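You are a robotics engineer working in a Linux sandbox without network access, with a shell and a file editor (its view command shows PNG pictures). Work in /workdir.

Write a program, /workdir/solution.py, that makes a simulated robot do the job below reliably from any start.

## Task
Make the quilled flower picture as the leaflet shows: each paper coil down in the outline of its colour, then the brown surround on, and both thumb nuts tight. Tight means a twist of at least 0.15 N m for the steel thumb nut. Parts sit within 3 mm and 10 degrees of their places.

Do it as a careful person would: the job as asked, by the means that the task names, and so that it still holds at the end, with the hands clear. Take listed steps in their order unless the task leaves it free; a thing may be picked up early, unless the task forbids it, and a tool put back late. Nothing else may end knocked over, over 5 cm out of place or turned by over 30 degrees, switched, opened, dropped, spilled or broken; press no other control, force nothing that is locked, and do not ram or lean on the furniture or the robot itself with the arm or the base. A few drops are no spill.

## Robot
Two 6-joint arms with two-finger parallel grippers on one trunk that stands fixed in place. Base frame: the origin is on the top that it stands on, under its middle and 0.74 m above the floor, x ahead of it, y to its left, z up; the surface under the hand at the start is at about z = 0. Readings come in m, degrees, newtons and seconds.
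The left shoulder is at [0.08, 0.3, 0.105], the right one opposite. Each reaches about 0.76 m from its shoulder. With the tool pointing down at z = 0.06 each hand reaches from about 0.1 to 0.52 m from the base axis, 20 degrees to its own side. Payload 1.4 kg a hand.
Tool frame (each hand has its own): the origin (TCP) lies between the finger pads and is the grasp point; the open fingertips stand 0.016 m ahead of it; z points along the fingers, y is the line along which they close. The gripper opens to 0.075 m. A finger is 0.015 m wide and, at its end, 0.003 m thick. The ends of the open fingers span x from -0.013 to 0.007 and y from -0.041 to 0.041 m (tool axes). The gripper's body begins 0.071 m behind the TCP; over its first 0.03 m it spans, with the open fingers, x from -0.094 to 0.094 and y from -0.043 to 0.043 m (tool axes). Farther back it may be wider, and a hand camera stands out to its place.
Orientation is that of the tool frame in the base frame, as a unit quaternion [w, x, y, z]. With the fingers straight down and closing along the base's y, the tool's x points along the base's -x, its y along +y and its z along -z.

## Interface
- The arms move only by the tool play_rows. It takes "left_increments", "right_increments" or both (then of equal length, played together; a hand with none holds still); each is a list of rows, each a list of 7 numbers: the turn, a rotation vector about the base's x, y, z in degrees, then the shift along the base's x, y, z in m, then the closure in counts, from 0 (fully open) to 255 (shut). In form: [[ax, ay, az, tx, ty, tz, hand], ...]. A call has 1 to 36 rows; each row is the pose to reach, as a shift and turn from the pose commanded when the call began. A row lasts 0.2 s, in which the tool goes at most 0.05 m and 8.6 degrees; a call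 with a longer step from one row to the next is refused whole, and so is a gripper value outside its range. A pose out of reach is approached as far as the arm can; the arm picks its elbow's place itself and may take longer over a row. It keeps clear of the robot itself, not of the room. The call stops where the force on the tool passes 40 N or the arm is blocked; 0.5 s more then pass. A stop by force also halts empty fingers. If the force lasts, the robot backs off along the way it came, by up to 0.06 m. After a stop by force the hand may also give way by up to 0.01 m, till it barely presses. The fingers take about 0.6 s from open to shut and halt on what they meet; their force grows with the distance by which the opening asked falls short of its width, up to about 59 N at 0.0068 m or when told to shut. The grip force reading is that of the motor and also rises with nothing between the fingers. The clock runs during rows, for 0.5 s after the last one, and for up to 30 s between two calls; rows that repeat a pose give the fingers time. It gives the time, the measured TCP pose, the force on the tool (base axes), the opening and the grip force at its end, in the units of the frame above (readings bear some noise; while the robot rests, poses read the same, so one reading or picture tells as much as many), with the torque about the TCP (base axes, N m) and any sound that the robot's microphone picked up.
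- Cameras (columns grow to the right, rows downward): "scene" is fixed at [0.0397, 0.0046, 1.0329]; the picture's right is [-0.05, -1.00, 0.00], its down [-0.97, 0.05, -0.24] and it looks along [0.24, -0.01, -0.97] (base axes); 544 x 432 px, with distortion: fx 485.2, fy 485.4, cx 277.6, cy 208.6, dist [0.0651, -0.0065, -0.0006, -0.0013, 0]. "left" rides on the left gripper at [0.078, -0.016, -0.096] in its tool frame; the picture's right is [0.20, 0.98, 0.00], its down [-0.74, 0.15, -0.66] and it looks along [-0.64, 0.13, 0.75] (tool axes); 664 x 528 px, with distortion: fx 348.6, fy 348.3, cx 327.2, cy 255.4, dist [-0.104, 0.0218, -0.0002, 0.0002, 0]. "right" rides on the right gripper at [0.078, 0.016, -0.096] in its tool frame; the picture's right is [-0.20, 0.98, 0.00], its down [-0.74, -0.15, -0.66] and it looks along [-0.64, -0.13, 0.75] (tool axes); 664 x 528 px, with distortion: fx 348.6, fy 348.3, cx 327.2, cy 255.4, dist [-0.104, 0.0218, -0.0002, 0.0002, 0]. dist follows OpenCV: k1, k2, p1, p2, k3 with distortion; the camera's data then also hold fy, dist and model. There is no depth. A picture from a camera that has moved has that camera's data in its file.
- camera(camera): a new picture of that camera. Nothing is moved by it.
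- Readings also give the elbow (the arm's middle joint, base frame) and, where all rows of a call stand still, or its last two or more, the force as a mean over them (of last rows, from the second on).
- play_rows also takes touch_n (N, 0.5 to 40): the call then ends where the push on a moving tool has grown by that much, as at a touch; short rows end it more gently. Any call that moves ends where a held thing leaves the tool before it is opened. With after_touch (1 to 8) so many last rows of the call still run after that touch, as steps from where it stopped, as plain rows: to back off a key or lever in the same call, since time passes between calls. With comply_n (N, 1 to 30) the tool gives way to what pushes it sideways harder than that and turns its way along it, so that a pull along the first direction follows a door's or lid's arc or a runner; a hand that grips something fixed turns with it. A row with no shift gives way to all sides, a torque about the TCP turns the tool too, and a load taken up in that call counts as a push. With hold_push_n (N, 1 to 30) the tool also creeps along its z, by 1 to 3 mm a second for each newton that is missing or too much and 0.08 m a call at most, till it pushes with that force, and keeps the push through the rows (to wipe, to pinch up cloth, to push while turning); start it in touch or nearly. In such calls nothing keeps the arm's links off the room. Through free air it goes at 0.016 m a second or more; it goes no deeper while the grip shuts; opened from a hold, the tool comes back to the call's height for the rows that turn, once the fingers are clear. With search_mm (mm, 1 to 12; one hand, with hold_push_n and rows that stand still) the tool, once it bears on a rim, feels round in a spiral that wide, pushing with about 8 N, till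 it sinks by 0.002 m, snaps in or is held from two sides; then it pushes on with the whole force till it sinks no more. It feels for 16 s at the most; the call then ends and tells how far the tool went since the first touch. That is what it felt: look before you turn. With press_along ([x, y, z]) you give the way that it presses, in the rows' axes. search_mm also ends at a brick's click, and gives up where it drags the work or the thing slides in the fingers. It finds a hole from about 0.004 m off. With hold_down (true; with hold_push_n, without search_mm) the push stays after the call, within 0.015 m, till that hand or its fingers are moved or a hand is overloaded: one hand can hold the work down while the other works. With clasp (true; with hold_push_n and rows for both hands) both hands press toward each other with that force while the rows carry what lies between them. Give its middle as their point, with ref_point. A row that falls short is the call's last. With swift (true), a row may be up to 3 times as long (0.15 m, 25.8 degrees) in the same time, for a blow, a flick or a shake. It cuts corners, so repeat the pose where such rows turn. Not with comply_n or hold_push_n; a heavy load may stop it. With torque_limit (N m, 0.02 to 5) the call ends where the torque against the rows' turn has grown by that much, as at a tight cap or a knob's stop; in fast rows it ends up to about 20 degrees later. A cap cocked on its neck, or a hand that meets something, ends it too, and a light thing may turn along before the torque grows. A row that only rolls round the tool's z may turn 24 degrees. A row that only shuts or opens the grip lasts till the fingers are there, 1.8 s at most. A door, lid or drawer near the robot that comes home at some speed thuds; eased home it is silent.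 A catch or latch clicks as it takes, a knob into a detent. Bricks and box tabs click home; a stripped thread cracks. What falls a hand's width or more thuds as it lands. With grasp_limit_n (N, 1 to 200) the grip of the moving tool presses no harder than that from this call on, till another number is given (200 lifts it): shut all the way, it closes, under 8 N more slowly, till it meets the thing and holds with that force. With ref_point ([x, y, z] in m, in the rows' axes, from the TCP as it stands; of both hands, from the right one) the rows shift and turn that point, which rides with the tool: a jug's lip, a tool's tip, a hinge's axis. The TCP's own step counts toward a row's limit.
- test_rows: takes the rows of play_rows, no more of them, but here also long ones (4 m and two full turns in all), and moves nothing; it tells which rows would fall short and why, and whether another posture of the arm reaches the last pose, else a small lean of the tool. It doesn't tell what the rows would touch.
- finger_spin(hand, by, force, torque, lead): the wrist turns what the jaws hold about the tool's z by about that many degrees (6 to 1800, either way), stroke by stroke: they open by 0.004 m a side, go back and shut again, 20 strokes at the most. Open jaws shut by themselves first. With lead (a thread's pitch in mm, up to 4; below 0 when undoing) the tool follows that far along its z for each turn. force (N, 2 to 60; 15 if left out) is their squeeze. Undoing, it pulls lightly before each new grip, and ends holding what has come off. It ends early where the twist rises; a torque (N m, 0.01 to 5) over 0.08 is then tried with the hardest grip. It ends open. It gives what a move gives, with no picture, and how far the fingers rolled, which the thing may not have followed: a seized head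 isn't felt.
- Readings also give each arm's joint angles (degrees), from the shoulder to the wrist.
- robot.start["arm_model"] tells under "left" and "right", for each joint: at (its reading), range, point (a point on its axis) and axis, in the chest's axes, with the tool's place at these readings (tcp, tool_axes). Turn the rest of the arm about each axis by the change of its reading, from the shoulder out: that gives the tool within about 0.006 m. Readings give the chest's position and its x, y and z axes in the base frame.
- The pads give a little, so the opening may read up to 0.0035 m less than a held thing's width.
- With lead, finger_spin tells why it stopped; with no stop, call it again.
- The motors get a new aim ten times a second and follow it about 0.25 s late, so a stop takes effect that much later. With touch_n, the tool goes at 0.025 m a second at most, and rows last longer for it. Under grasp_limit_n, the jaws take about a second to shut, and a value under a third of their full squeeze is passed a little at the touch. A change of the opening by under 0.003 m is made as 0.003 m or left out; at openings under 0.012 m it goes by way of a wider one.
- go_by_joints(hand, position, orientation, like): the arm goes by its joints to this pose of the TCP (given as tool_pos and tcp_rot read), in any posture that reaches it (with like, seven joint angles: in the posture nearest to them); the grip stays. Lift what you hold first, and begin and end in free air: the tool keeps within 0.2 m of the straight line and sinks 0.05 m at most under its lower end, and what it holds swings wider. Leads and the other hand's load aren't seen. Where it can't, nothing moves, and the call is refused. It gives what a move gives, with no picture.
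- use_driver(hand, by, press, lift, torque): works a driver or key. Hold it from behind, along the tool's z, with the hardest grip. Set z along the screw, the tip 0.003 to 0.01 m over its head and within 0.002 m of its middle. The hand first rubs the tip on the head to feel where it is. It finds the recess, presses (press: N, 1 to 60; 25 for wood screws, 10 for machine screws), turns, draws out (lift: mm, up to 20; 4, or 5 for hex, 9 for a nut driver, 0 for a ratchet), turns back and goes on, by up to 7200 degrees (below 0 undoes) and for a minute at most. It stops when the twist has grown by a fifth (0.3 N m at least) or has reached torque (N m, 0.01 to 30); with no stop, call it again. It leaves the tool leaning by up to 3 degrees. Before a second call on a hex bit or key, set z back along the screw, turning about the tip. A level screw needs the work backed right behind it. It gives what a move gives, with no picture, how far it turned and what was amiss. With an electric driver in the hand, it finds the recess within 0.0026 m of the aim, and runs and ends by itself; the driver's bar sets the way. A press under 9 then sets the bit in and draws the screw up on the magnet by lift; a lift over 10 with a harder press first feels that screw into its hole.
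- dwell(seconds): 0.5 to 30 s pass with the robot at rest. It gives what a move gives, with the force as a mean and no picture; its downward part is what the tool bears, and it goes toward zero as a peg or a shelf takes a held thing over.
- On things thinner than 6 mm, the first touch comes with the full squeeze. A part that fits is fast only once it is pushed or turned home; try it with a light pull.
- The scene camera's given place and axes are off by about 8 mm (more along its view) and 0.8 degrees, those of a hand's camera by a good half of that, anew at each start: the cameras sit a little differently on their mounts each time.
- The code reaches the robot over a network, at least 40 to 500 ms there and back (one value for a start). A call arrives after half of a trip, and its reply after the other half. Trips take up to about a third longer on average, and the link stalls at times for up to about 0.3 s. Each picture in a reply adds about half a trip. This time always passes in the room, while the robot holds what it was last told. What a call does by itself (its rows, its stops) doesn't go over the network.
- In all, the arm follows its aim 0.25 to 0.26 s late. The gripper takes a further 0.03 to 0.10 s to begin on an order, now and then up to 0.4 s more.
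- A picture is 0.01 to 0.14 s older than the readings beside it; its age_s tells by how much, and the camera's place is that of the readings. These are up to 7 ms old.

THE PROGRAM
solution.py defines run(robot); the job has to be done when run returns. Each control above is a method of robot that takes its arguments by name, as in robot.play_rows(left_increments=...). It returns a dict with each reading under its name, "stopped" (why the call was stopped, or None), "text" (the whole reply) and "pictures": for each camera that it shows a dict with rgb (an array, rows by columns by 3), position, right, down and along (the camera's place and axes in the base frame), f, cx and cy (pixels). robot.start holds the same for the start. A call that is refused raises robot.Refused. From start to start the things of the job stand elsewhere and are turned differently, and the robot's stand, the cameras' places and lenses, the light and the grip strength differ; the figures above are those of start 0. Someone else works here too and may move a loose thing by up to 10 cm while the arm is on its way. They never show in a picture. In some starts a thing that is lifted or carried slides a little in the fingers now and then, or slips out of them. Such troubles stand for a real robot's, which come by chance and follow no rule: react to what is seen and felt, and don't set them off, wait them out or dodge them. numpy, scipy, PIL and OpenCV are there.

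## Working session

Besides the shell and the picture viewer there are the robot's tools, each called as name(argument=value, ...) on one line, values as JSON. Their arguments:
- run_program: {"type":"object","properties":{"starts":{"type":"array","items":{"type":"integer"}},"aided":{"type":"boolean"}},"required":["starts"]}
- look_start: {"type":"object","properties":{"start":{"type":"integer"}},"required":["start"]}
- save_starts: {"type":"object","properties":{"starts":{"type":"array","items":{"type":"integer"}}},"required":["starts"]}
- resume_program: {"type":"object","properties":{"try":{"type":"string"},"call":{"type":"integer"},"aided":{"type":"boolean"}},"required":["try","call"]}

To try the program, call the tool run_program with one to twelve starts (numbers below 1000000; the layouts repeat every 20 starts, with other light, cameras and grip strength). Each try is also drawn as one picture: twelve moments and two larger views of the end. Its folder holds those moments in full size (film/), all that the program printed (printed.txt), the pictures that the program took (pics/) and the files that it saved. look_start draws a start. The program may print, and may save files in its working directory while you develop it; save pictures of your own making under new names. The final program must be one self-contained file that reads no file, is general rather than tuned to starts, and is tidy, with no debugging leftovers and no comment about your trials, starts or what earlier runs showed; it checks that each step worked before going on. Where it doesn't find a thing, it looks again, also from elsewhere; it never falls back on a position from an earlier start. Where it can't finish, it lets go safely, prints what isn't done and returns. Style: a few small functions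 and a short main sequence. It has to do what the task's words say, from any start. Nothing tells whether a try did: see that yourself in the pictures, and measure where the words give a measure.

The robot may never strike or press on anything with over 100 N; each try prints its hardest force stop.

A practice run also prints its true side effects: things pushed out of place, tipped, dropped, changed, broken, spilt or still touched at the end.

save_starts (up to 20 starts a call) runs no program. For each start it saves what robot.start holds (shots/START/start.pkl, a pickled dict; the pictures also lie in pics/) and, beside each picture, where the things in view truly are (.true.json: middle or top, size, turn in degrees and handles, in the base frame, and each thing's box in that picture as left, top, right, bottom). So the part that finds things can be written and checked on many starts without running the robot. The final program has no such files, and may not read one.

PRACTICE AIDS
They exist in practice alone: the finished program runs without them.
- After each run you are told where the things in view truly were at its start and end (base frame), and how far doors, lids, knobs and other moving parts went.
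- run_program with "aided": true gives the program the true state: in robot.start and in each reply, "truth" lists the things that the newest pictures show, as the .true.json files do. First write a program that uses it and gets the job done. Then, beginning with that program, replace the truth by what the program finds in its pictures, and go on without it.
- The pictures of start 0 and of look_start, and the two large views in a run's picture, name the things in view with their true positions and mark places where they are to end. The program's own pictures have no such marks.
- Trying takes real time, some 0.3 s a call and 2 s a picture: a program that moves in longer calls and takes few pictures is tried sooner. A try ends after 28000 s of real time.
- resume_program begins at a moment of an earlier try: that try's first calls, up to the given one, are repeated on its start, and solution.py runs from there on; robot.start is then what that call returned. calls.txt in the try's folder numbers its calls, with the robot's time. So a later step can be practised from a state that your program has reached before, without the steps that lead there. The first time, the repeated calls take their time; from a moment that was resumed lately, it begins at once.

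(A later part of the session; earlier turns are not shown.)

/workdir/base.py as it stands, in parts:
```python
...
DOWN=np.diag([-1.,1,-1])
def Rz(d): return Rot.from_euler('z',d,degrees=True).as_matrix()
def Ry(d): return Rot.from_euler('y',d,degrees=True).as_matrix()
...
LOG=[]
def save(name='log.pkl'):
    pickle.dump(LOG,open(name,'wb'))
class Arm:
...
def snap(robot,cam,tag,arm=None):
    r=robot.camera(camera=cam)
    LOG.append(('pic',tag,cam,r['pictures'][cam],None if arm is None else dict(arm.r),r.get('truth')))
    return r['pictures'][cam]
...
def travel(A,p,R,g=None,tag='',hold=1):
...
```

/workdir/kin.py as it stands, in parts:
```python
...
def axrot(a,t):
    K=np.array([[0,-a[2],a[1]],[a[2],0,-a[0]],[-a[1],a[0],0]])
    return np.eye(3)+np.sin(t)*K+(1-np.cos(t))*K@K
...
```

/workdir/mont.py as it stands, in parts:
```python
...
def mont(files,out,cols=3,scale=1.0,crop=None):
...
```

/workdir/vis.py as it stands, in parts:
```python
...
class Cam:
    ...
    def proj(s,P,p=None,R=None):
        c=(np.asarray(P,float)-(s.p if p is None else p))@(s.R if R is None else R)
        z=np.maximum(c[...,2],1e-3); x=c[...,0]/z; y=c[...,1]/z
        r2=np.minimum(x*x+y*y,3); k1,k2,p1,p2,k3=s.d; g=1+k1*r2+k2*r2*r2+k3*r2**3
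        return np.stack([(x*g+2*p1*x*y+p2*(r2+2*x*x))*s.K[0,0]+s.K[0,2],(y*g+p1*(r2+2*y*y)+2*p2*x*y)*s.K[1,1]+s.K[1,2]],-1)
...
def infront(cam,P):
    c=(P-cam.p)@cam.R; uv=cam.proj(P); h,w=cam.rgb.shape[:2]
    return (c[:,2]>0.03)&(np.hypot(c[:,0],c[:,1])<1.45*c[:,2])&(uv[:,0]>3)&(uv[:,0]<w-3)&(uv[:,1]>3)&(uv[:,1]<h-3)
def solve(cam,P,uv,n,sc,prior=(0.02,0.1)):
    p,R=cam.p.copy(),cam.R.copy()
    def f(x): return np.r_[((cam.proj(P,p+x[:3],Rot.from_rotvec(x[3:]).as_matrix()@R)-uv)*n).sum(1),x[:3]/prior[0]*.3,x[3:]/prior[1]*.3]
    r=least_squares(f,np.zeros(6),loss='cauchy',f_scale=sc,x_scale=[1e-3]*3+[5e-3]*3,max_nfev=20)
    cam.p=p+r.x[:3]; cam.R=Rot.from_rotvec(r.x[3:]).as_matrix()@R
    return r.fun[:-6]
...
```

```bash
cd /workdir; cat > t4.py <<'EOF'
from vis import *; from kin import *; from base import q2R
np.set_printoptions(linewidth=200,suppress=True)
res=pickle.load(open('poses.pkl','rb'))
good={}
for s in (0,7,9,12):
  L=pickle.load(open(f'runs/005_start{s}/log.pkl','rb')); st=L[0][1]
  for side in('left','right'):
    K=Kin(st,side); D=[]; qprev=K.at; play=np.zeros(6)
    for i,e in enumerate(L):
        if e[0]!='pic' or e[2]!=side: continue
        c=Cam(e[3]); n,m,p,R=res[s,i]
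        q=np.radians(np.array(e[4][side+'_joint angles'])[IDX])
        play=np.clip(play+(q-qprev)/np.radians(0.3),-1,1); qprev=q
        if n<120: continue
        D.append((q,c.p0,c.R0,p,R,play.copy(),i,e[1]))
    def feats(q):
        x,R,J,P=K.fk(q,True); A=J[3:].T
        com=[(P[1]+P[2])/2,(P[2]+P[3])/2,P[4],(P[5]*2+x)/3]; mass=[1.2,1.0,0.5,0.9]; first=[1,2,3,5]
        return np.array([sum(m*9.8*np.cross(c-P[j],[0,0,-1])@A[j] for c,m,f in zip(com,mass,first) if f>=j) for j in range(6)])
    F=[feats(d[0]) for d in D]
    def resid(x,mode):
        out=[]
        for (q,p0,R0,p,R,pl,i,_),tau in zip(D,F):
            dq=x[:6].copy()
            if mode>0: dq+=x[12:18]*tau
            if mode>1: dq+=x[18:24]*pl
            if mode>2: dq+=x[24:30]*np.tanh(tau/0.05)
            xa,Ra=K.fk(q); xb,Rb=K.fk(q+dq); Q=Rb@Ra.T
            pc=xb+Q@(p0+R0@x[6:9]-xa); Rc=Q@R0@Rot.from_rotvec(x[9:12]).as_matrix()
            tip=R0.T@(xa-p0)
            out.append(np.r_[(p+R@tip-pc-Rc@tip)*1000,Rot.from_matrix(R@Rc.T).as_rotvec(degrees=True)*3])
        return np.array(out)
    for mode in (0,1,2,3):
        r=least_squares(lambda x:np.r_[resid(x,mode).ravel(),x*np.r_[[10]*6,[100]*3,[50]*3,[30]*18]],np.zeros(30),loss='soft_l1',x_scale=1e-2)
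        E=resid(r.x,mode); k=np.abs(E[:,:3]).max(1)<10
        print(s,side,mode,k.sum(),len(k),'rms',np.sqrt((E[k]**2).mean(0)).round(2),'max',np.abs(E[k]).max(0).round(1))
        if mode==3: print('    off',np.degrees(r.x[:6]).round(1),'mount',(r.x[6:9]*1000).round(1),np.degrees(r.x[9:12]).round(2),'\n    sag',np.degrees(r.x[12:18]).round(2),'play',np.degrees(r.x[18:24]).round(2),'gplay',np.degrees(r.x[24:]).round(2))
    for d,kk in zip(D,k):
        if kk: good[s,d[6]]=(d[3],d[4])
pickle.dump(good,open('good.pkl','wb'))
EOF
time python3 t4.py
```

```text
0 left 0 42 42 rms [0.88 2.59 1.98 0.37 0.68 0.38] max [1.8 6.8 4.7 1.  1.3 0.9]
0 left 1 42 42 rms [0.75 2.59 0.8  0.57 0.67 0.38] max [1.7 6.7 2.2 1.3 2.  1. ]
0 left 2 42 42 rms [0.68 2.42 0.68 0.65 0.72 0.3 ] max [1.4 6.1 1.6 1.5 2.  0.8]
0 left 3 42 42 rms [0.68 2.43 0.66 0.62 0.69 0.3 ] max [1.5 6.  1.6 1.4 1.9 0.9]
    off [-2.   3.9 -4.7  1.6 -1.9 -1.5] mount [ 0.7  3.1 -7.8] [-0.08  0.11 -0.13] 
    sag [ 0.   -0.19  0.54  0.04  2.27  0.06] play [-0.06  0.    0.12  0.01  0.04  0.02] gplay [-0.    0.36 -0.42  1.63  0.13 -0.07]
0 right 0 41 41 rms [1.39 0.82 1.31 0.81 0.85 0.45] max [3.5 2.1 2.3 1.4 1.5 1.1]
0 right 1 41 41 rms [1.2  0.88 0.79 0.47 0.53 0.45] max [3.1 2.6 2.2 1.1 1.2 1.1]
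0 right 2 41 41 rms [1.11 0.84 0.77 0.5  0.54 0.43] max [2.8 2.3 2.3 1.2 1.1 1. ]
0 right 3 41 41 rms [1.13 0.82 0.77 0.5  0.5  0.39] max [2.8 2.1 2.4 1.3 1.1 1.4]
    off [-1.1 -1.3 -1.3 -1.1 -1.6 -0.1] mount [ 0.9 -2.1  8.7] [ 0.14 -0.29 -0.15] 
    sag [ 0.    0.13  0.48  0.16  1.41 -0.03] play [-0.04  0.05  0.02  0.01  0.03 -0.  ] gplay [-0.   -0.14 -0.14  0.76 -0.1  -0.31]
7 left 0 37 42 rms [0.75 2.29 2.8  0.68 0.53 0.31] max [2.  7.  6.6 1.7 1.  0.6]
7 left 1 37 42 rms [0.61 2.35 0.76 0.57 0.91 0.31] max [2.1 6.8 1.8 2.  2.3 0.6]
7 left 2 37 42 rms [0.67 2.29 0.74 0.58 0.87 0.3 ] max [2.1 6.6 1.7 2.  1.9 0.5]
7 left 3 37 42 rms [0.64 2.29 0.75 0.55 0.93 0.29] max [2.4 6.7 1.8 1.7 2.  0.5]
    off [ 1.4 -4.6  4.2 -1.3  1.6 -1.4] mount [ 2.2  2.1 -2.6] [ 0.09  0.3  -0.01] 
    sag [-0.    0.31 -0.54  1.78 -1.26 -0.01] play [-0.01 -0.02 -0.01 -0.06 -0.02 -0.01] gplay [-0.   -0.41  0.39 -0.92  0.29 -0.07]
7 right 0 42 42 rms [1.54 1.27 0.93 0.73 0.42 0.38] max [3.4 2.7 2.1 1.4 0.8 0.8]
7 right 1 42 42 rms [1.33 1.37 0.32 0.55 0.51 0.33] max [3.5 2.3 0.8 1.1 1.2 0.8]
7 right 2 42 42 rms [1.13 1.49 0.3  0.56 0.48 0.29] max [2.7 3.1 0.9 1.1 1.1 0.8]
7 right 3 42 42 rms [1.1  1.47 0.3  0.56 0.47 0.29] max [2.5 3.3 0.9 1.2 1.  0.8]
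    off [ 1.1 -1.5  1.1 -2.2  0.5 -2.7] mount [-3.   2.4 -0.2] [ 0.03 -0.   -0.25] 
    sag [-0.    0.11 -0.04  0.07  3.64  0.01] play [-0.06 -0.02  0.01 -0.04 -0.07 -0.07] gplay [-0.   -0.16  0.12  0.61 -0.33  0.07]
9 left 0 41 42 rms [1.89 2.84 1.6  0.69 0.79 0.46] max [4.7 6.  2.7 2.8 1.9 1. ]
9 left 1 41 42 rms [1.87 2.62 0.71 0.87 0.89 0.45] max [5.  5.7 1.7 2.6 3.  0.9]
9 left 2 41 42 rms [1.9  2.4  0.66 0.87 0.83 0.46] max [6.  4.9 1.5 2.7 3.  1.5]
9 left 3 41 42 rms [1.91 2.31 0.66 0.87 0.82 0.45] max [6.4 4.7 1.6 2.  3.  2. ]
    off [-2.3  2.2  0.7 -0.3 -1.1  0.3] mount [  1.4   9.5 -16.2] [-0.19 -0.09 -0.58] 
    sag [ 0.   -0.19  0.27 -0.61  2.24 -0.  ] play [-0.23  0.09  0.09  0.09 -0.03  0.03] gplay [-0.    0.23  0.07 -0.26 -0.49  0.39]
9 right 0 42 42 rms [0.9  0.65 0.63 0.76 0.49 0.3 ] max [3.9 1.7 2.  2.  1.  0.8]
9 right 1 42 42 rms [0.96 0.65 0.53 0.69 0.43 0.29] max [4.2 1.6 1.2 1.6 1.4 0.8]
9 right 2 42 42 rms [0.83 0.69 0.52 0.64 0.4  0.28] max [3.2 1.8 1.2 1.5 1.2 0.7]
9 right 3 42 42 rms [0.83 0.69 0.52 0.62 0.41 0.27] max [3.2 1.8 1.1 1.5 1.3 0.6]
    off [ 1.1 -0.1 -1.3 -0.4  2.4 -0.4] mount [ 1.8 -1.8 -8.6] [-0.21  0.25  0.27] 
    sag [ 0.    0.03  0.29  0.03 -1.77 -0.04] play [-0.07 -0.01  0.   -0.01 -0.09 -0.02] gplay [ 0.   -0.01 -0.14  0.02  0.02 -0.23]
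12 left 0 37 42 rms [1.1  1.87 2.82 0.98 0.65 0.6 ] max [2.3 5.7 5.8 3.2 1.7 1.1]
12 left 1 37 42 rms [0.84 1.85 1.1  1.3  0.73 0.54] max [1.6 5.4 3.2 3.6 1.8 1.5]
12 left 2 37 42 rms [0.73 1.73 1.03 1.2  0.76 0.45] max [2.  5.3 2.9 3.4 2.  1.4]
12 left 3 37 42 rms [0.8  1.64 1.03 1.15 0.8  0.47] max [2.1 5.1 3.  3.  2.7 1.8]
    off [-2.   3.4 -6.4  4.8 -1.4 -2.9] mount [ 2.2 -1.2  0.5] [-0.84 -0.34 -0.25] 
    sag [-0.   -0.16  1.02 -1.23  0.19  0.05] play [-0.16  0.05  0.11  0.07  0.13  0.01] gplay [-0.    0.33 -0.49 -1.37 -0.67  0.3 ]
12 right 0 41 41 rms [0.78 0.89 0.84 0.77 0.44 0.43] max [1.9 2.  2.  1.9 0.9 0.8]
12 right 1 41 41 rms [0.72 0.86 0.45 0.53 0.26 0.4 ] max [2.4 2.3 0.9 1.5 0.9 0.7]
12 right 2 41 41 rms [0.73 0.73 0.46 0.49 0.26 0.4 ] max [2.3 2.3 0.9 1.3 0.8 0.9]
12 right 3 41 41 rms [0.72 0.72 0.46 0.49 0.25 0.36] max [2.3 2.1 0.9 1.4 0.8 1.4]
    off [-0.2 -0.2 -1.8 -0.5  0.6  2.9] mount [-0.2 -0.5  5.5] [ 0.19 -0.25 -0.06] 
    sag [-0.    0.03  0.52  0.05 -0.71 -0.  ] play [-0.07  0.01  0.    0.02 -0.06 -0.03] gplay [ 0.   -0.02 -0.19  0.56 -0.07 -0.35]
real	2m12.246s
user	2m11.583s
sys	0m0.348s
```

```bash
cd /workdir; cat > t5.py <<'EOF'
from vis import *; from kin import *; from base import q2R
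np.set_printoptions(linewidth=200,suppress=True)
good=pickle.load(open('good.pkl','rb'))
DATA={}
for s in (0,7,9,12):
  L=pickle.load(open(f'runs/005_start{s}/log.pkl','rb')); st=L[0][1]
  for side in('left','right'):
    K=Kin(st,side); D=[]; qprev=K.at; play=np.zeros(6)
    for i,e in enumerate(L):
        if e[0]!='pic' or e[2]!=side: continue
        c=Cam(e[3]); q=np.radians(np.array(e[4][side+'_joint angles'])[IDX])
        play=np.clip(play+(q-qprev)/np.radians(0.2),-1,1); qprev=q
        if (s,i) not in good: continue
        p,R=good[s,i]; x,Rt,J,P=K.fk(q,True); A=J[3:].T
        tip=c.R0.T@(x-c.p0)
        y=np.r_[p+R@tip-x,Rot.from_matrix(R@c.R0.T).as_rotvec()]
        com=[(P[1]+P[2])/2,(P[2]+P[3])/2,P[4],(P[5]*2+x)/3]; mass=[1.2,1.0,0.5,0.9]; first=[1,2,3,5]
        tau=np.array([sum(m*9.8*np.cross(cc-P[j],[0,0,-1])@A[j] for cc,m,f in zip(com,mass,first) if f>=j) for j in range(6)])
        def tw(Rm,o): return np.block([[Rm,np.array([np.cross(a,x-o) for a in Rm.T]).T],[np.zeros((3,3)),Rm]])
        F=dict(off=J*0.05,mount=tw(Rt,c.p0)*np.r_[[.005]*3,[.01]*3],sag=J*tau*0.01,play=J*play*0.003,base=tw(np.eye(3),P[0])*np.r_[[.005]*3,[.01]*3],
          gain=J*(q-K.at)*0.02,sin=np.c_[J*np.sin(q),J*np.cos(q)]*0.02,sin2=np.c_[J*np.sin(2*q),J*np.cos(2*q)]*0.01,
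          links=np.array([np.r_[(P[j+1]-P[j]),0,0,0] for j in(0,1,2,3,4)]).T*0.02,gp=J*np.tanh(tau/0.05)*0.003)
        Rl=[np.eye(3)]
        for j in range(6): Rl.append(Rl[-1]@axrot(K.ax[j],q[j]-K.at[j]))
        F['geo']=np.hstack([tw(Rl[j],P[j])*np.r_[[.002]*3,[.005]*3] for j in range(1,6)])
        D.append((F,y,e[1],i))
    DATA[s,side]=D
W=np.r_[[1/0.0005]*3,[1/0.002]*3]
for names in (['off','mount','sag','play'],['off','mount','sag','play','base'],['off','mount','sag','play','gain'],['off','mount','sag','play','sin'],['off','mount','sag','play','sin','sin2'],['off','mount','sag','play','base','geo'],['off','mount','sag','play','sin','sin2','base','geo','gp']):
    al=[]
    for key,D in DATA.items():
        X=np.array([np.hstack([d[0][n] for n in names])*W[:,None] for d in D]); Y=np.array([d[1]*W for d in D])
        grp=np.cumsum([d[2]=='r' for d in D]); E=[]
        for g in set(grp):
            a=X[grp!=g].reshape(-1,X.shape[2]); w=np.linalg.solve(a.T@a+np.eye(a.shape[1]),a.T@Y[grp!=g].ravel())
            E.append(((Y-X@w)/W)[grp==g][0])
        al.append(np.sqrt((np.array(E)**2).mean(0))*np.r_[[1000]*3,[57.3]*3])
    print(names,np.mean(al,0).round(2),np.max(al,0).round(2))
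EOF
time python3 t5.py
```

```text
['off', 'mount', 'sag', 'play'] [1.31 1.99 0.96 0.28 0.24 0.15] [2.5  3.19 1.52 0.45 0.36 0.19]
['off', 'mount', 'sag', 'play', 'base'] [0.5  0.51 0.39 0.08 0.08 0.1 ] [0.71 0.61 0.62 0.14 0.15 0.12]
['off', 'mount', 'sag', 'play', 'gain'] [1.39 1.68 0.91 0.27 0.24 0.2 ] [3.03 2.71 1.26 0.42 0.33 0.3 ]
['off', 'mount', 'sag', 'play', 'sin'] [1.47 1.65 0.92 0.27 0.25 0.21] [3.18 2.69 1.28 0.44 0.35 0.3 ]
['off', 'mount', 'sag', 'play', 'sin', 'sin2'] [1.53 1.63 0.93 0.28 0.25 0.23] [3.33 2.72 1.31 0.45 0.38 0.35]
['off', 'mount', 'sag', 'play', 'base', 'geo'] [0.41 0.52 0.35 0.08 0.08 0.1 ] [0.53 0.6  0.6  0.14 0.15 0.12]
['off', 'mount', 'sag', 'play', 'sin', 'sin2', 'base', 'geo', 'gp'] [0.47 0.54 0.36 0.08 0.08 0.11] [0.62 0.65 0.62 0.14 0.15 0.13]
real	0m1.357s
user	0m1.215s
sys	0m0.359s
```

```bash
cd /workdir
cat > ds.py <<'EOF'
from vis import *
def views(starts=(0,7,9,12),only_r=True):
    good=pickle.load(open('good.pkl','rb')); V=[]
    for s in starts:
        L=pickle.load(open(f'runs/005_start{s}/log.pkl','rb')); st=L[0][1]
        pc=np.array([t for t in st['truth'] if t['name']=='picture panel'][0]['centre']); pc[2]=0
        for i,e in enumerate(L):
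            if e[0]=='pic' and (s,i) in good and (e[1]=='r' or not only_r):
                c=Cam(e[3]); c.p,c.R=good[s,i]; c.p=c.p-pc; c.side=e[2]; c.r=e[4]; c.s=s; c.pc=pc; c.truth=st['truth']; c.i=i; V.append(c)
    return V
def stack(V,x0,x1,y0,y1,z,res,maxd=0.26):
    xs=np.arange(x1,x0,-res); ys=np.arange(y1,y0,-res)
    P=np.stack(np.broadcast_arrays(xs[:,None],ys[None,:],z),-1); S=np.zeros(P.shape); S2=S.copy(); N=np.zeros(P.shape[:2])
    for c in V:
        ok=infront(c,P.reshape(-1,3)).reshape(P.shape[:2])&(np.linalg.norm(P-c.p,axis=2)<maxd)
        if ok.sum()<100: continue
        uv=c.proj(P).astype(np.float32); ok&=(uv[...,1]<190)|((uv[...,1]<300)&(np.abs(uv[...,0]-330)>170))
        im=cv2.remap(c.rgb,uv[...,0],uv[...,1],cv2.INTER_CUBIC).astype(float)
        S+=im*ok[...,None]; S2+=im*im*ok[...,None]; N+=ok
    N=np.maximum(N,1)[...,None]
    return (S/N).astype(np.uint8)
EOF
cat > t6.py <<'EOF'
from ds import *; from mont import mont
V=views((0,))
out=[]
for z in np.arange(0.022,0.038,0.001):
    im=stack(V,-0.09,0.09,-0.085,0.085,z,0.0004)
    g=cv2.GaussianBlur(im.astype(np.float32),(0,0),1)
    sat=g[...,1]-g[...,0]
    stem=(slice(280,430),slice(200,225))
    print(round(z,3),(cv2.Laplacian(g.min(2),cv2.CV_32F)**2).mean().round(2),(cv2.Laplacian(sat[stem],cv2.CV_32F)**2).mean().round(2))
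for z in (0.026,0.033):
    out.append(stack(V,-0.11,0.11,-0.12,0.12,z,0.00025)[:,:,::-1])
mont(out,'v/a.png',2)
EOF
python3 t6.py
```

```text
0.022 3.25 4.92
0.023 3.34 4.14
0.024 3.5 4.53
0.025 3.69 5.57
0.026 4.13 7.28
0.027 4.88 10.91
0.028 5.46 13.19
0.029 5.08 9.96
0.03 5.03 6.75
0.031 5.75 5.14
0.032 7.36 3.58
0.033 10.19 3.2
0.034 15.52 4.14
0.035 19.86 5.09
0.036 12.58 4.71
0.037 6.53 3.99
```

View /workdir/v/a.png

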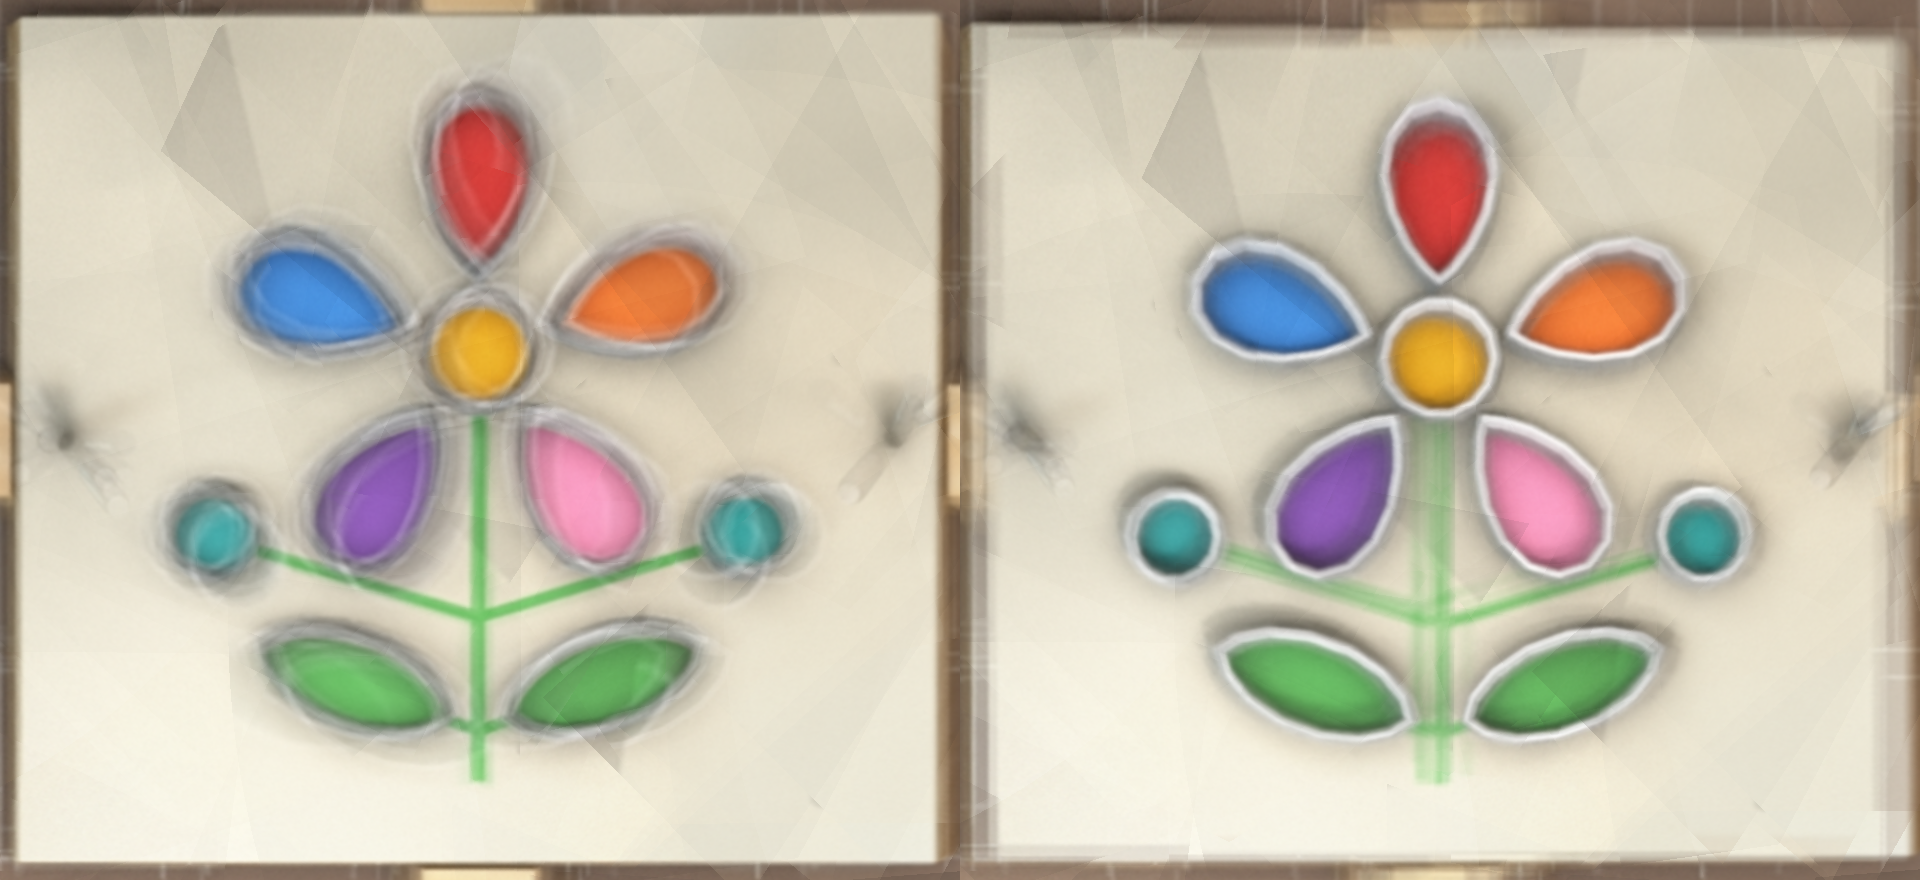

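```bash
cd /workdir; cat > t6.py <<'EOF'
from ds import *; from mont import mont
V=views((0,7))
def ruler(im,x1,y1,res,st=0.005):
    im=np.ascontiguousarray(im[:,:,::-1])
    for x in np.arange(np.floor(x1/st)*st,x1-im.shape[0]*res,-st):
        for y in np.arange(np.floor(y1/st)*st,y1-im.shape[1]*res,-st):
            u,v=int(round((y1-y)/res)),int(round((x1-x)/res)); cv2.circle(im,(u,v),1,(0,0,0),-1)
            if v<st/res: cv2.putText(im,'%d'%round(y*1000),(u-8,10),0,0.35,(0,0,0))
        cv2.putText(im,'%d'%round(x*1000),(0,v+4),0,0.35,(0,0,0))
    return im
out=[]
for z in (0.028,0.035):
    out.append(ruler(stack(V,-0.08,0.085,-0.02,0.085,z,0.000125,0.2),0.085,0.085,0.000125))
mont(out,'v/a.png',2)
EOF
python3 t6.py
```

```text
(no output)
```

View /workdir/v/a.png

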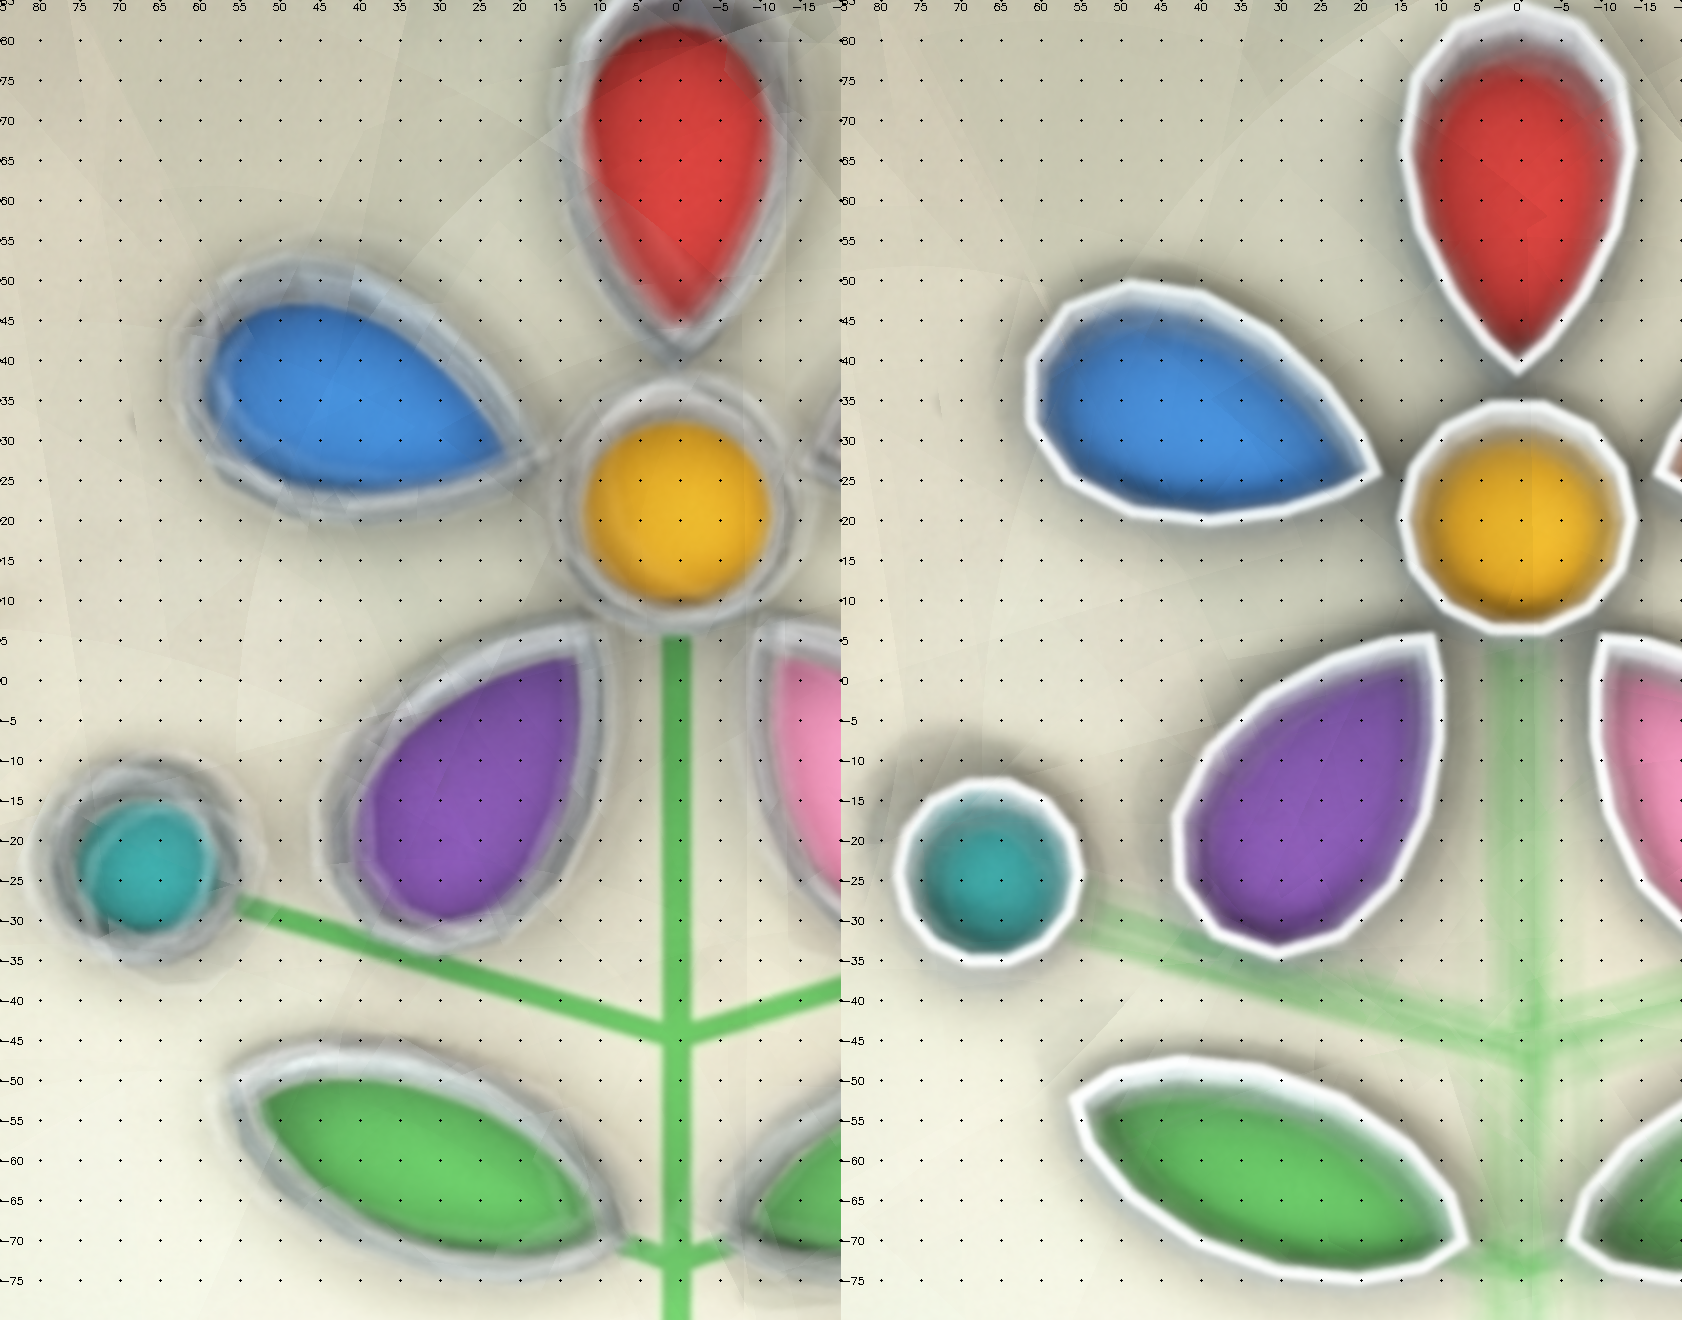

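```bash
cd /workdir; cat >> ds.py <<'EOF'
import copy
def ruler(im,x1,y1,res,st=0.005):
    im=np.ascontiguousarray(im[:,:,::-1])
    for x in np.arange(np.floor(x1/st)*st,x1-im.shape[0]*res,-st):
        for y in np.arange(np.floor(y1/st)*st,y1-im.shape[1]*res,-st):
            u,v=int(round((y1-y)/res)),int(round((x1-x)/res)); cv2.circle(im,(u,v),1,(255,255,255),-1)
            if v<st/res: cv2.putText(im,'%d'%round(y*1000),(u-8,10),0,0.35,(255,255,255))
        cv2.putText(im,'%d'%round(x*1000),(0,v+4),0,0.35,(255,255,255))
    return im
def local(V,t):
    out=[]; R=Rot.from_euler('z',t['yaw'],degrees=True).as_matrix()
    for c in V:
        d=copy.copy(c); o=np.array(t['centre'])-c.pc; o[2]=0; d.p=R.T@(c.p-o); d.R=R.T@c.R; out.append(d)
    return out
EOF
cat > t6.py <<'EOF'
from ds import *; from mont import mont
out=[]
V=views((0,)); V9=views((9,)); V12=views((12,))
for W,i in ((V,0),(V,2),(V,6),(V9,6),(V9,3),(V9,7),(V12,4),(V9,12)):
    t=W[0].truth[i]; print(t)
    out.append(ruler(stack(local(W,t),-0.026,0.026,-0.016,0.016,0.033 if 'coil' in t['name'] else 0.03,0.00007,0.22),0.026,0.016,0.00007))
mont(out,'v/a.png',4)
t=V[0].truth[10]; print(t); t['yaw']=0
mont([ruler(stack(local(views((0,7)[:1]),t),-0.11,0.11,-0.125,0.125,0.036,0.00025,0.3),0.11,0.125,0.00025,0.01)],'v/b.png',1)
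EOF
python3 t6.py
```

```text
{'name': 'centre coil', 'centre': [0.316, -0.114, 0.025], 'size': [0.024, 0.023, 0.017], 'yaw': -16.0, 'tilt': 0, 'foot_top_z': [0.016, 0.033]}
{'name': 'petal coil', 'centre': [0.335, -0.174, 0.025], 'size': [0.04, 0.024, 0.017], 'yaw': -49.0, 'tilt': 0, 'foot_top_z': [0.016, 0.033]}
{'name': 'leaf coil', 'centre': [0.362, -0.071, 0.025], 'size': [0.046, 0.018, 0.017], 'yaw': -71.0, 'tilt': 0, 'foot_top_z': [0.016, 0.033]}
{'name': 'leaf coil', 'centre': [0.336, -0.11, 0.025], 'size': [0.046, 0.018, 0.017], 'yaw': 159.0, 'tilt': 0, 'foot_top_z': [0.016, 0.033]}
{'name': 'petal coil', 'centre': [0.268, -0.062, 0.025], 'size': [0.04, 0.024, 0.017], 'yaw': 19.0, 'tilt': 0, 'foot_top_z': [0.016, 0.033]}
{'name': 'bud coil', 'centre': [0.181, -0.285, 0.025], 'size': [0.018, 0.018, 0.017], 'yaw': 102.0, 'tilt': 0, 'foot_top_z': [0.016, 0.033]}
{'name': 'petal coil', 'centre': [0.381, -0.229, 0.025], 'size': [0.04, 0.024, 0.017], 'yaw': -165.0, 'tilt': 0, 'foot_top_z': [0.016, 0.033]}
{'name': 'steel thumb nut', 'centre': [0.439, -0.089, 0.023], 'size': [0.025, 0.025, 0.014], 'yaw': -90.0, 'tilt': 0, 'foot_top_z': [0.016, 0.03]}
{'name': 'picture surround', 'centre': [0.335, 0.35, 0.03], 'size': [0.23, 0.21, 0.012], 'yaw': -90.0, 'tilt': 0, 'foot_top_z': [0.024, 0.036]}
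```

View /workdir/v/a.png

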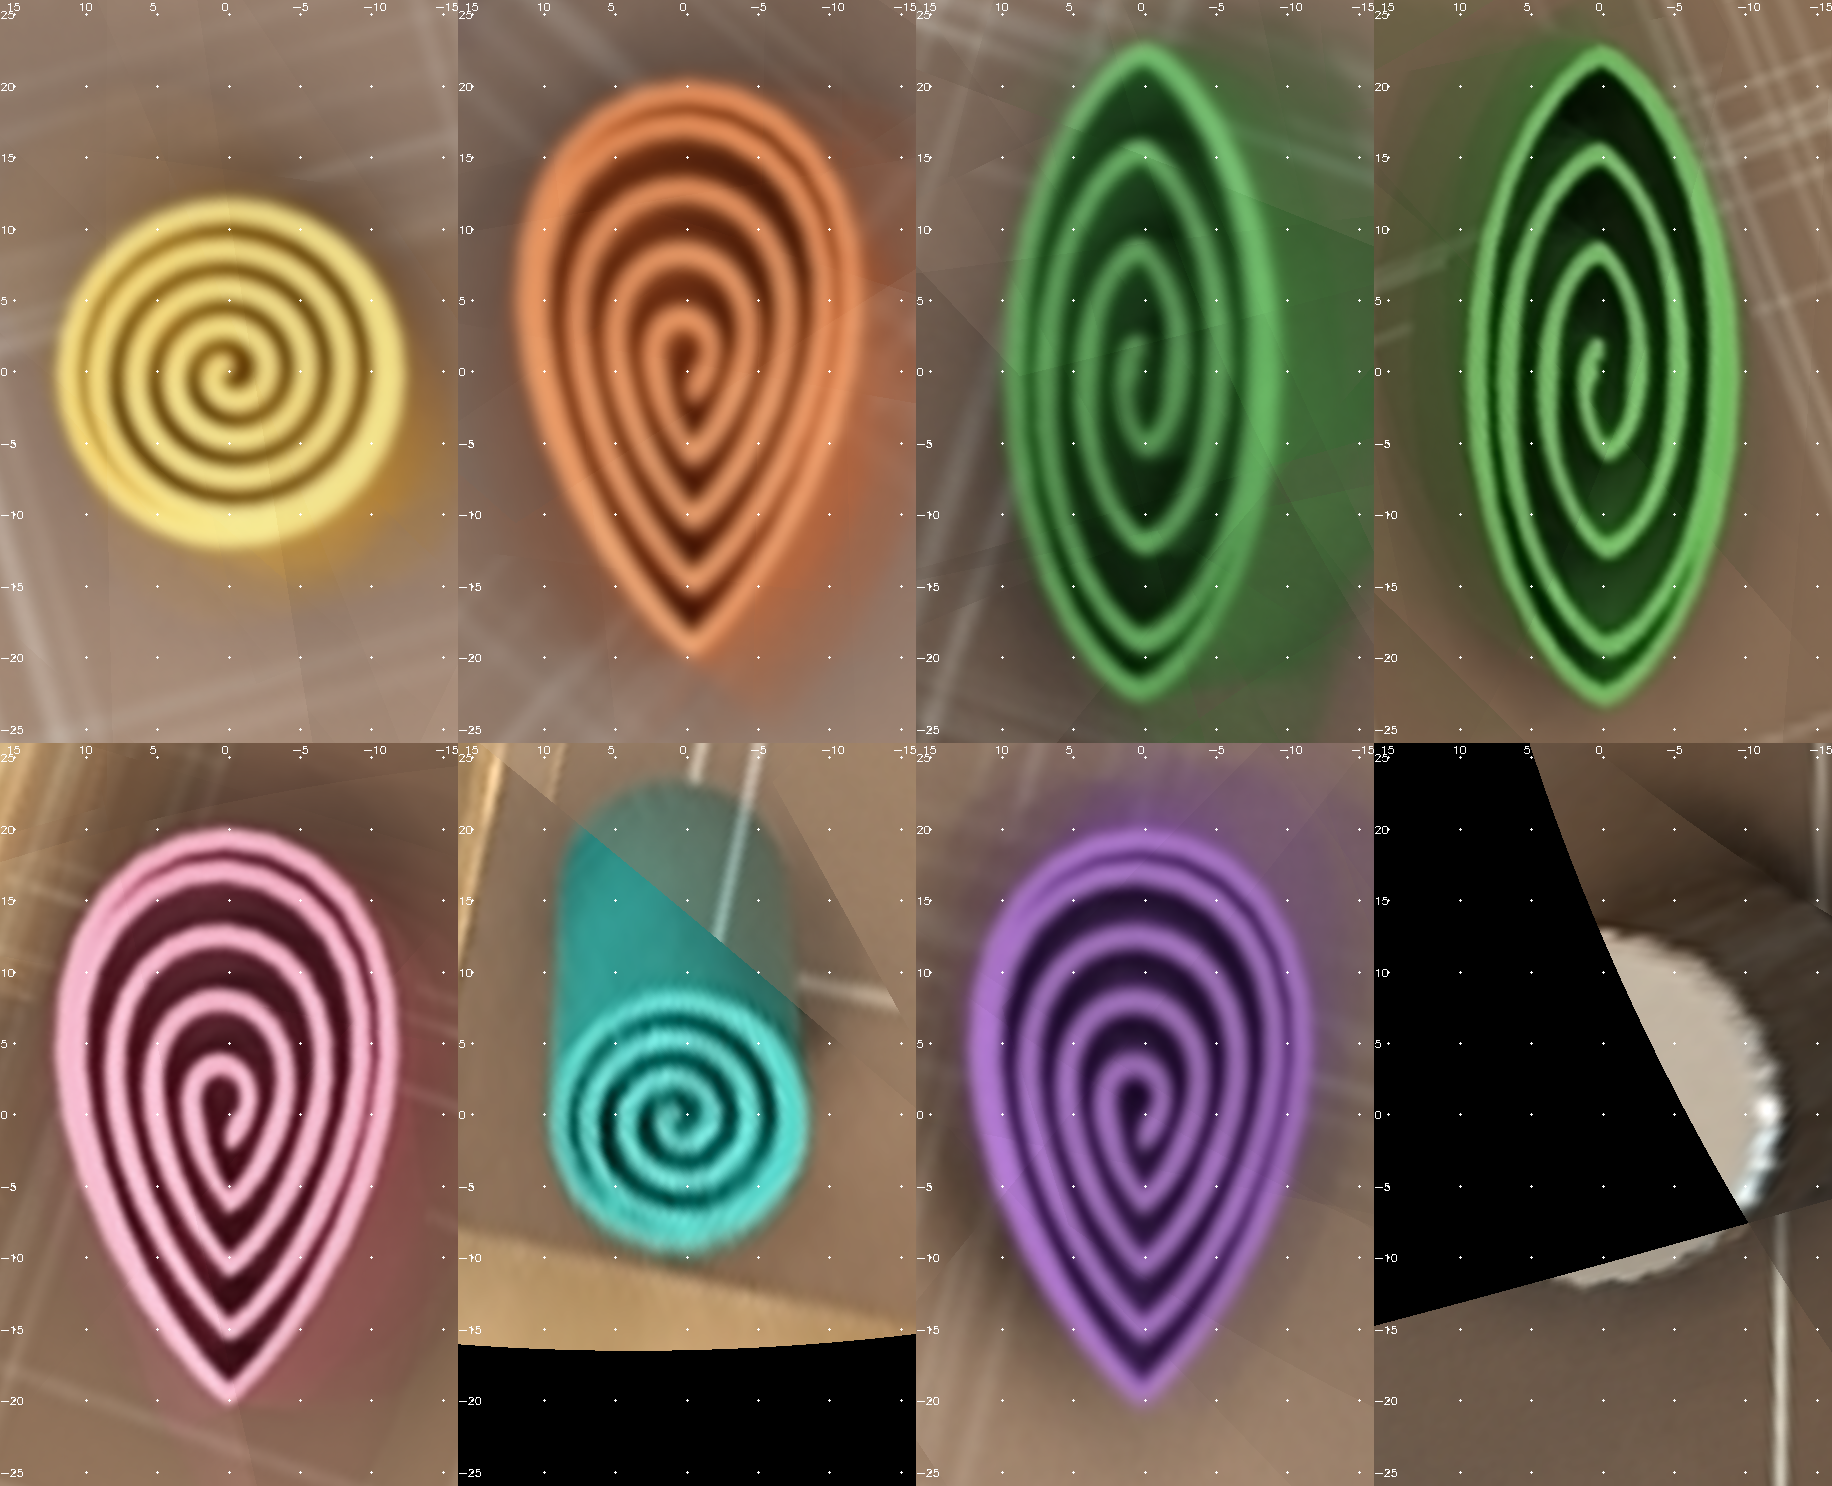

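View /workdir/v/b.png

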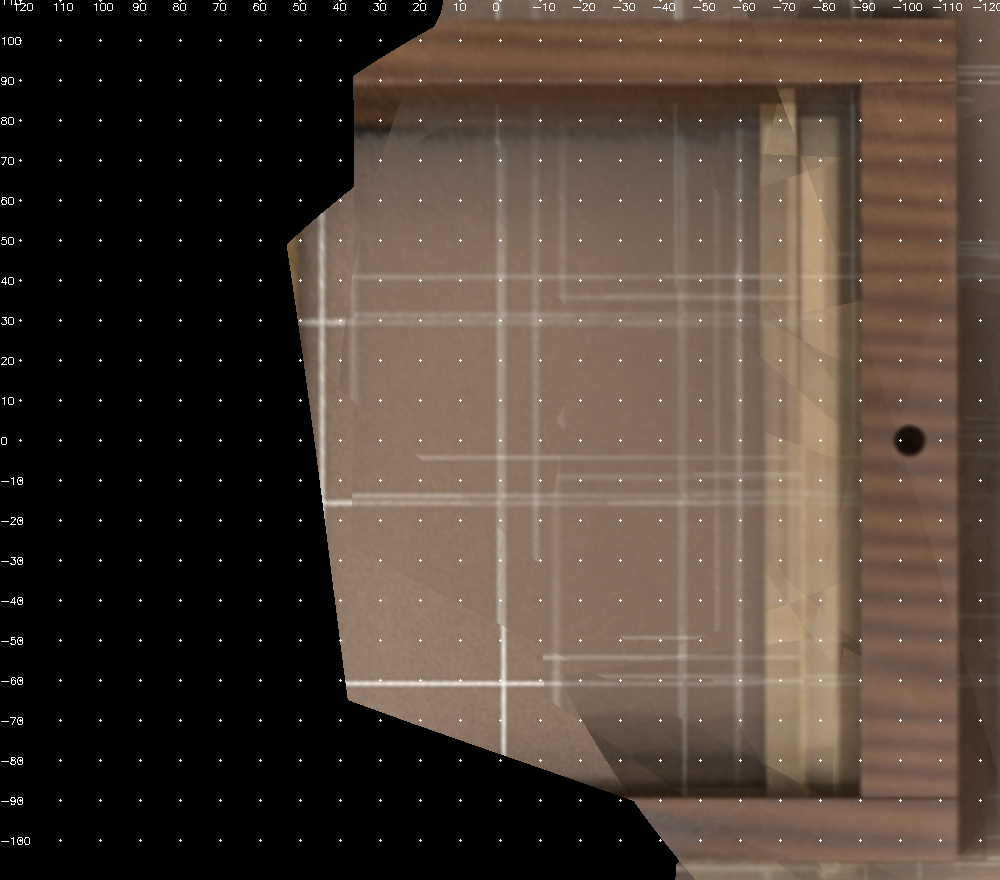

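```bash
cd /workdir
cat > solution.py <<'EOF'
import sys; sys.path.insert(0,'/workdir')
from base import *
def run(robot):
    R=Arm(robot,'right'); L=Arm(robot,'left')
    LOG.append(('start',robot.start))
    travel(L,[0.3,0.13,0.085],Rz(-90)@Ry(-25)@DOWN,hold=2)
    for yaw,g in((0,255),(0,0),(90,255),(90,120),(45,255),(135,255)):
        if yaw==0 and g==255: travel(R,[0.3,-0.1,0.1],DOWN)
        travel(R,[0.3,-0.05,0.06],Rz(yaw)@DOWN,g=g,hold=4); snap(robot,'right','f',R); snap(robot,'left','f',R)
    travel(L,[0.35,0.3,0.12],DOWN)
    travel(R,[0.4,-0.15,0.2],Rz(30)@Ry(-45)@DOWN)
    for roll in (0,90,-90):
        travel(R,[0.45,-0.05,0.42],Rz(30)@Ry(-105)@Rz(roll)@DOWN,g=0,hold=4); snap(robot,'scene','body',R)
    save()
EOF
```

```text
(no output)
```

run_program(starts=[12], aided=true)

```text
start 12: the program ran to its end; ended at 46 s after 29 calls; force stops 0; side effects: none; picture: runs/006_start12/film.png
truly, at the start (base frame, m): centre coil middle [0.173, -0.129, 0.009], turned -106.0 degrees; petal coil middle [0.172, -0.281, 0.009], turned 55.0 degrees; petal coil middle [0.412, -0.332, 0.025], turned 141.0 degrees; petal coil middle [0.175, -0.073, 0.009], turned 99.0 degrees; petal coil middle [0.381, -0.229, 0.025], turned -165.0 degrees; petal coil middle [0.359, -0.335, 0.025], turned 87.0 degrees; leaf coil middle [0.38, -0.174, 0.025], turned -167.0 degrees; bud coil middle [0.228, -0.327, 0.025], turned -81.0 degrees; leaf coil middle [0.5, -0.288, 0.025], turned 95.0 degrees; bud coil middle [0.483, -0.015, 0.025], turned -41.0 degrees; picture surround middle [0.335, 0.3, 0.03], turned -90.0 degrees; steel thumb nut middle [0.494, -0.143, 0.023], turned -151.0 degrees; steel thumb nut middle [0.513, 0.153, 0.023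], turned 60.0 degrees; quilling board middle [0.38, 0.035, 0.013], turned -90.0 degrees; picture panel middle [0.335, 0.035, 0.034], turned -90.0 degrees; orange t-shirt middle [0.394, 0.607, 0.038], its own corners (two of the hem, then the upper outer ends) [[0.35, 0.622, 0.005], [0.405, 0.625, 0.005], [0.493, 0.626, 0.005], [0.349, 0.555, 0.005]], the middle of its top edge [0.424, 0.605, 0.061], 19% lying open
truly, at the end (base frame, m): centre coil middle [0.173, -0.129, 0.009], turned -106.0 degrees; petal coil middle [0.172, -0.281, 0.009], turned 55.0 degrees; petal coil middle [0.412, -0.332, 0.025], turned 141.0 degrees; petal coil middle [0.175, -0.073, 0.009], turned 99.0 degrees; petal coil middle [0.381, -0.229, 0.025], turned -165.0 degrees; petal coil middle [0.359, -0.335, 0.025], turned 87.0 degrees; leaf coil middle [0.38, -0.174, 0.025], turned -167.0 degrees; bud coil middle [0.228, -0.327, 0.025], turned -81.0 degrees; leaf coil middle [0.5, -0.288, 0.025], turned 95.0 degrees; bud coil middle [0.483, -0.015, 0.025], turned -41.0 degrees; picture surround middle [0.335, 0.3, 0.03], turned -90.0 degrees; steel thumb nut middle [0.494, -0.143, 0.023], turned -151.0 degrees; steel thumb nut middle [0.513, 0.153, 0.023], turned 60.0 degrees; picture panel middle [0.335, 0.035, 0.034], turned -90.0 degrees; quilling board middle [0.38, 0.035, 0.013], turned -90.0 degrees; orange t-shirt middle [0.394, 0.607, 0.038], its own corners (two of the hem, then the upper outer ends) [[0.35, 0.622, 0.005], [0.405, 0.625, 0.005], [0.493, 0.626, 0.005], [0.349, 0.555, 0.005]], the middle of its top edge [0.424, 0.605, 0.061], 19% lying open
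```

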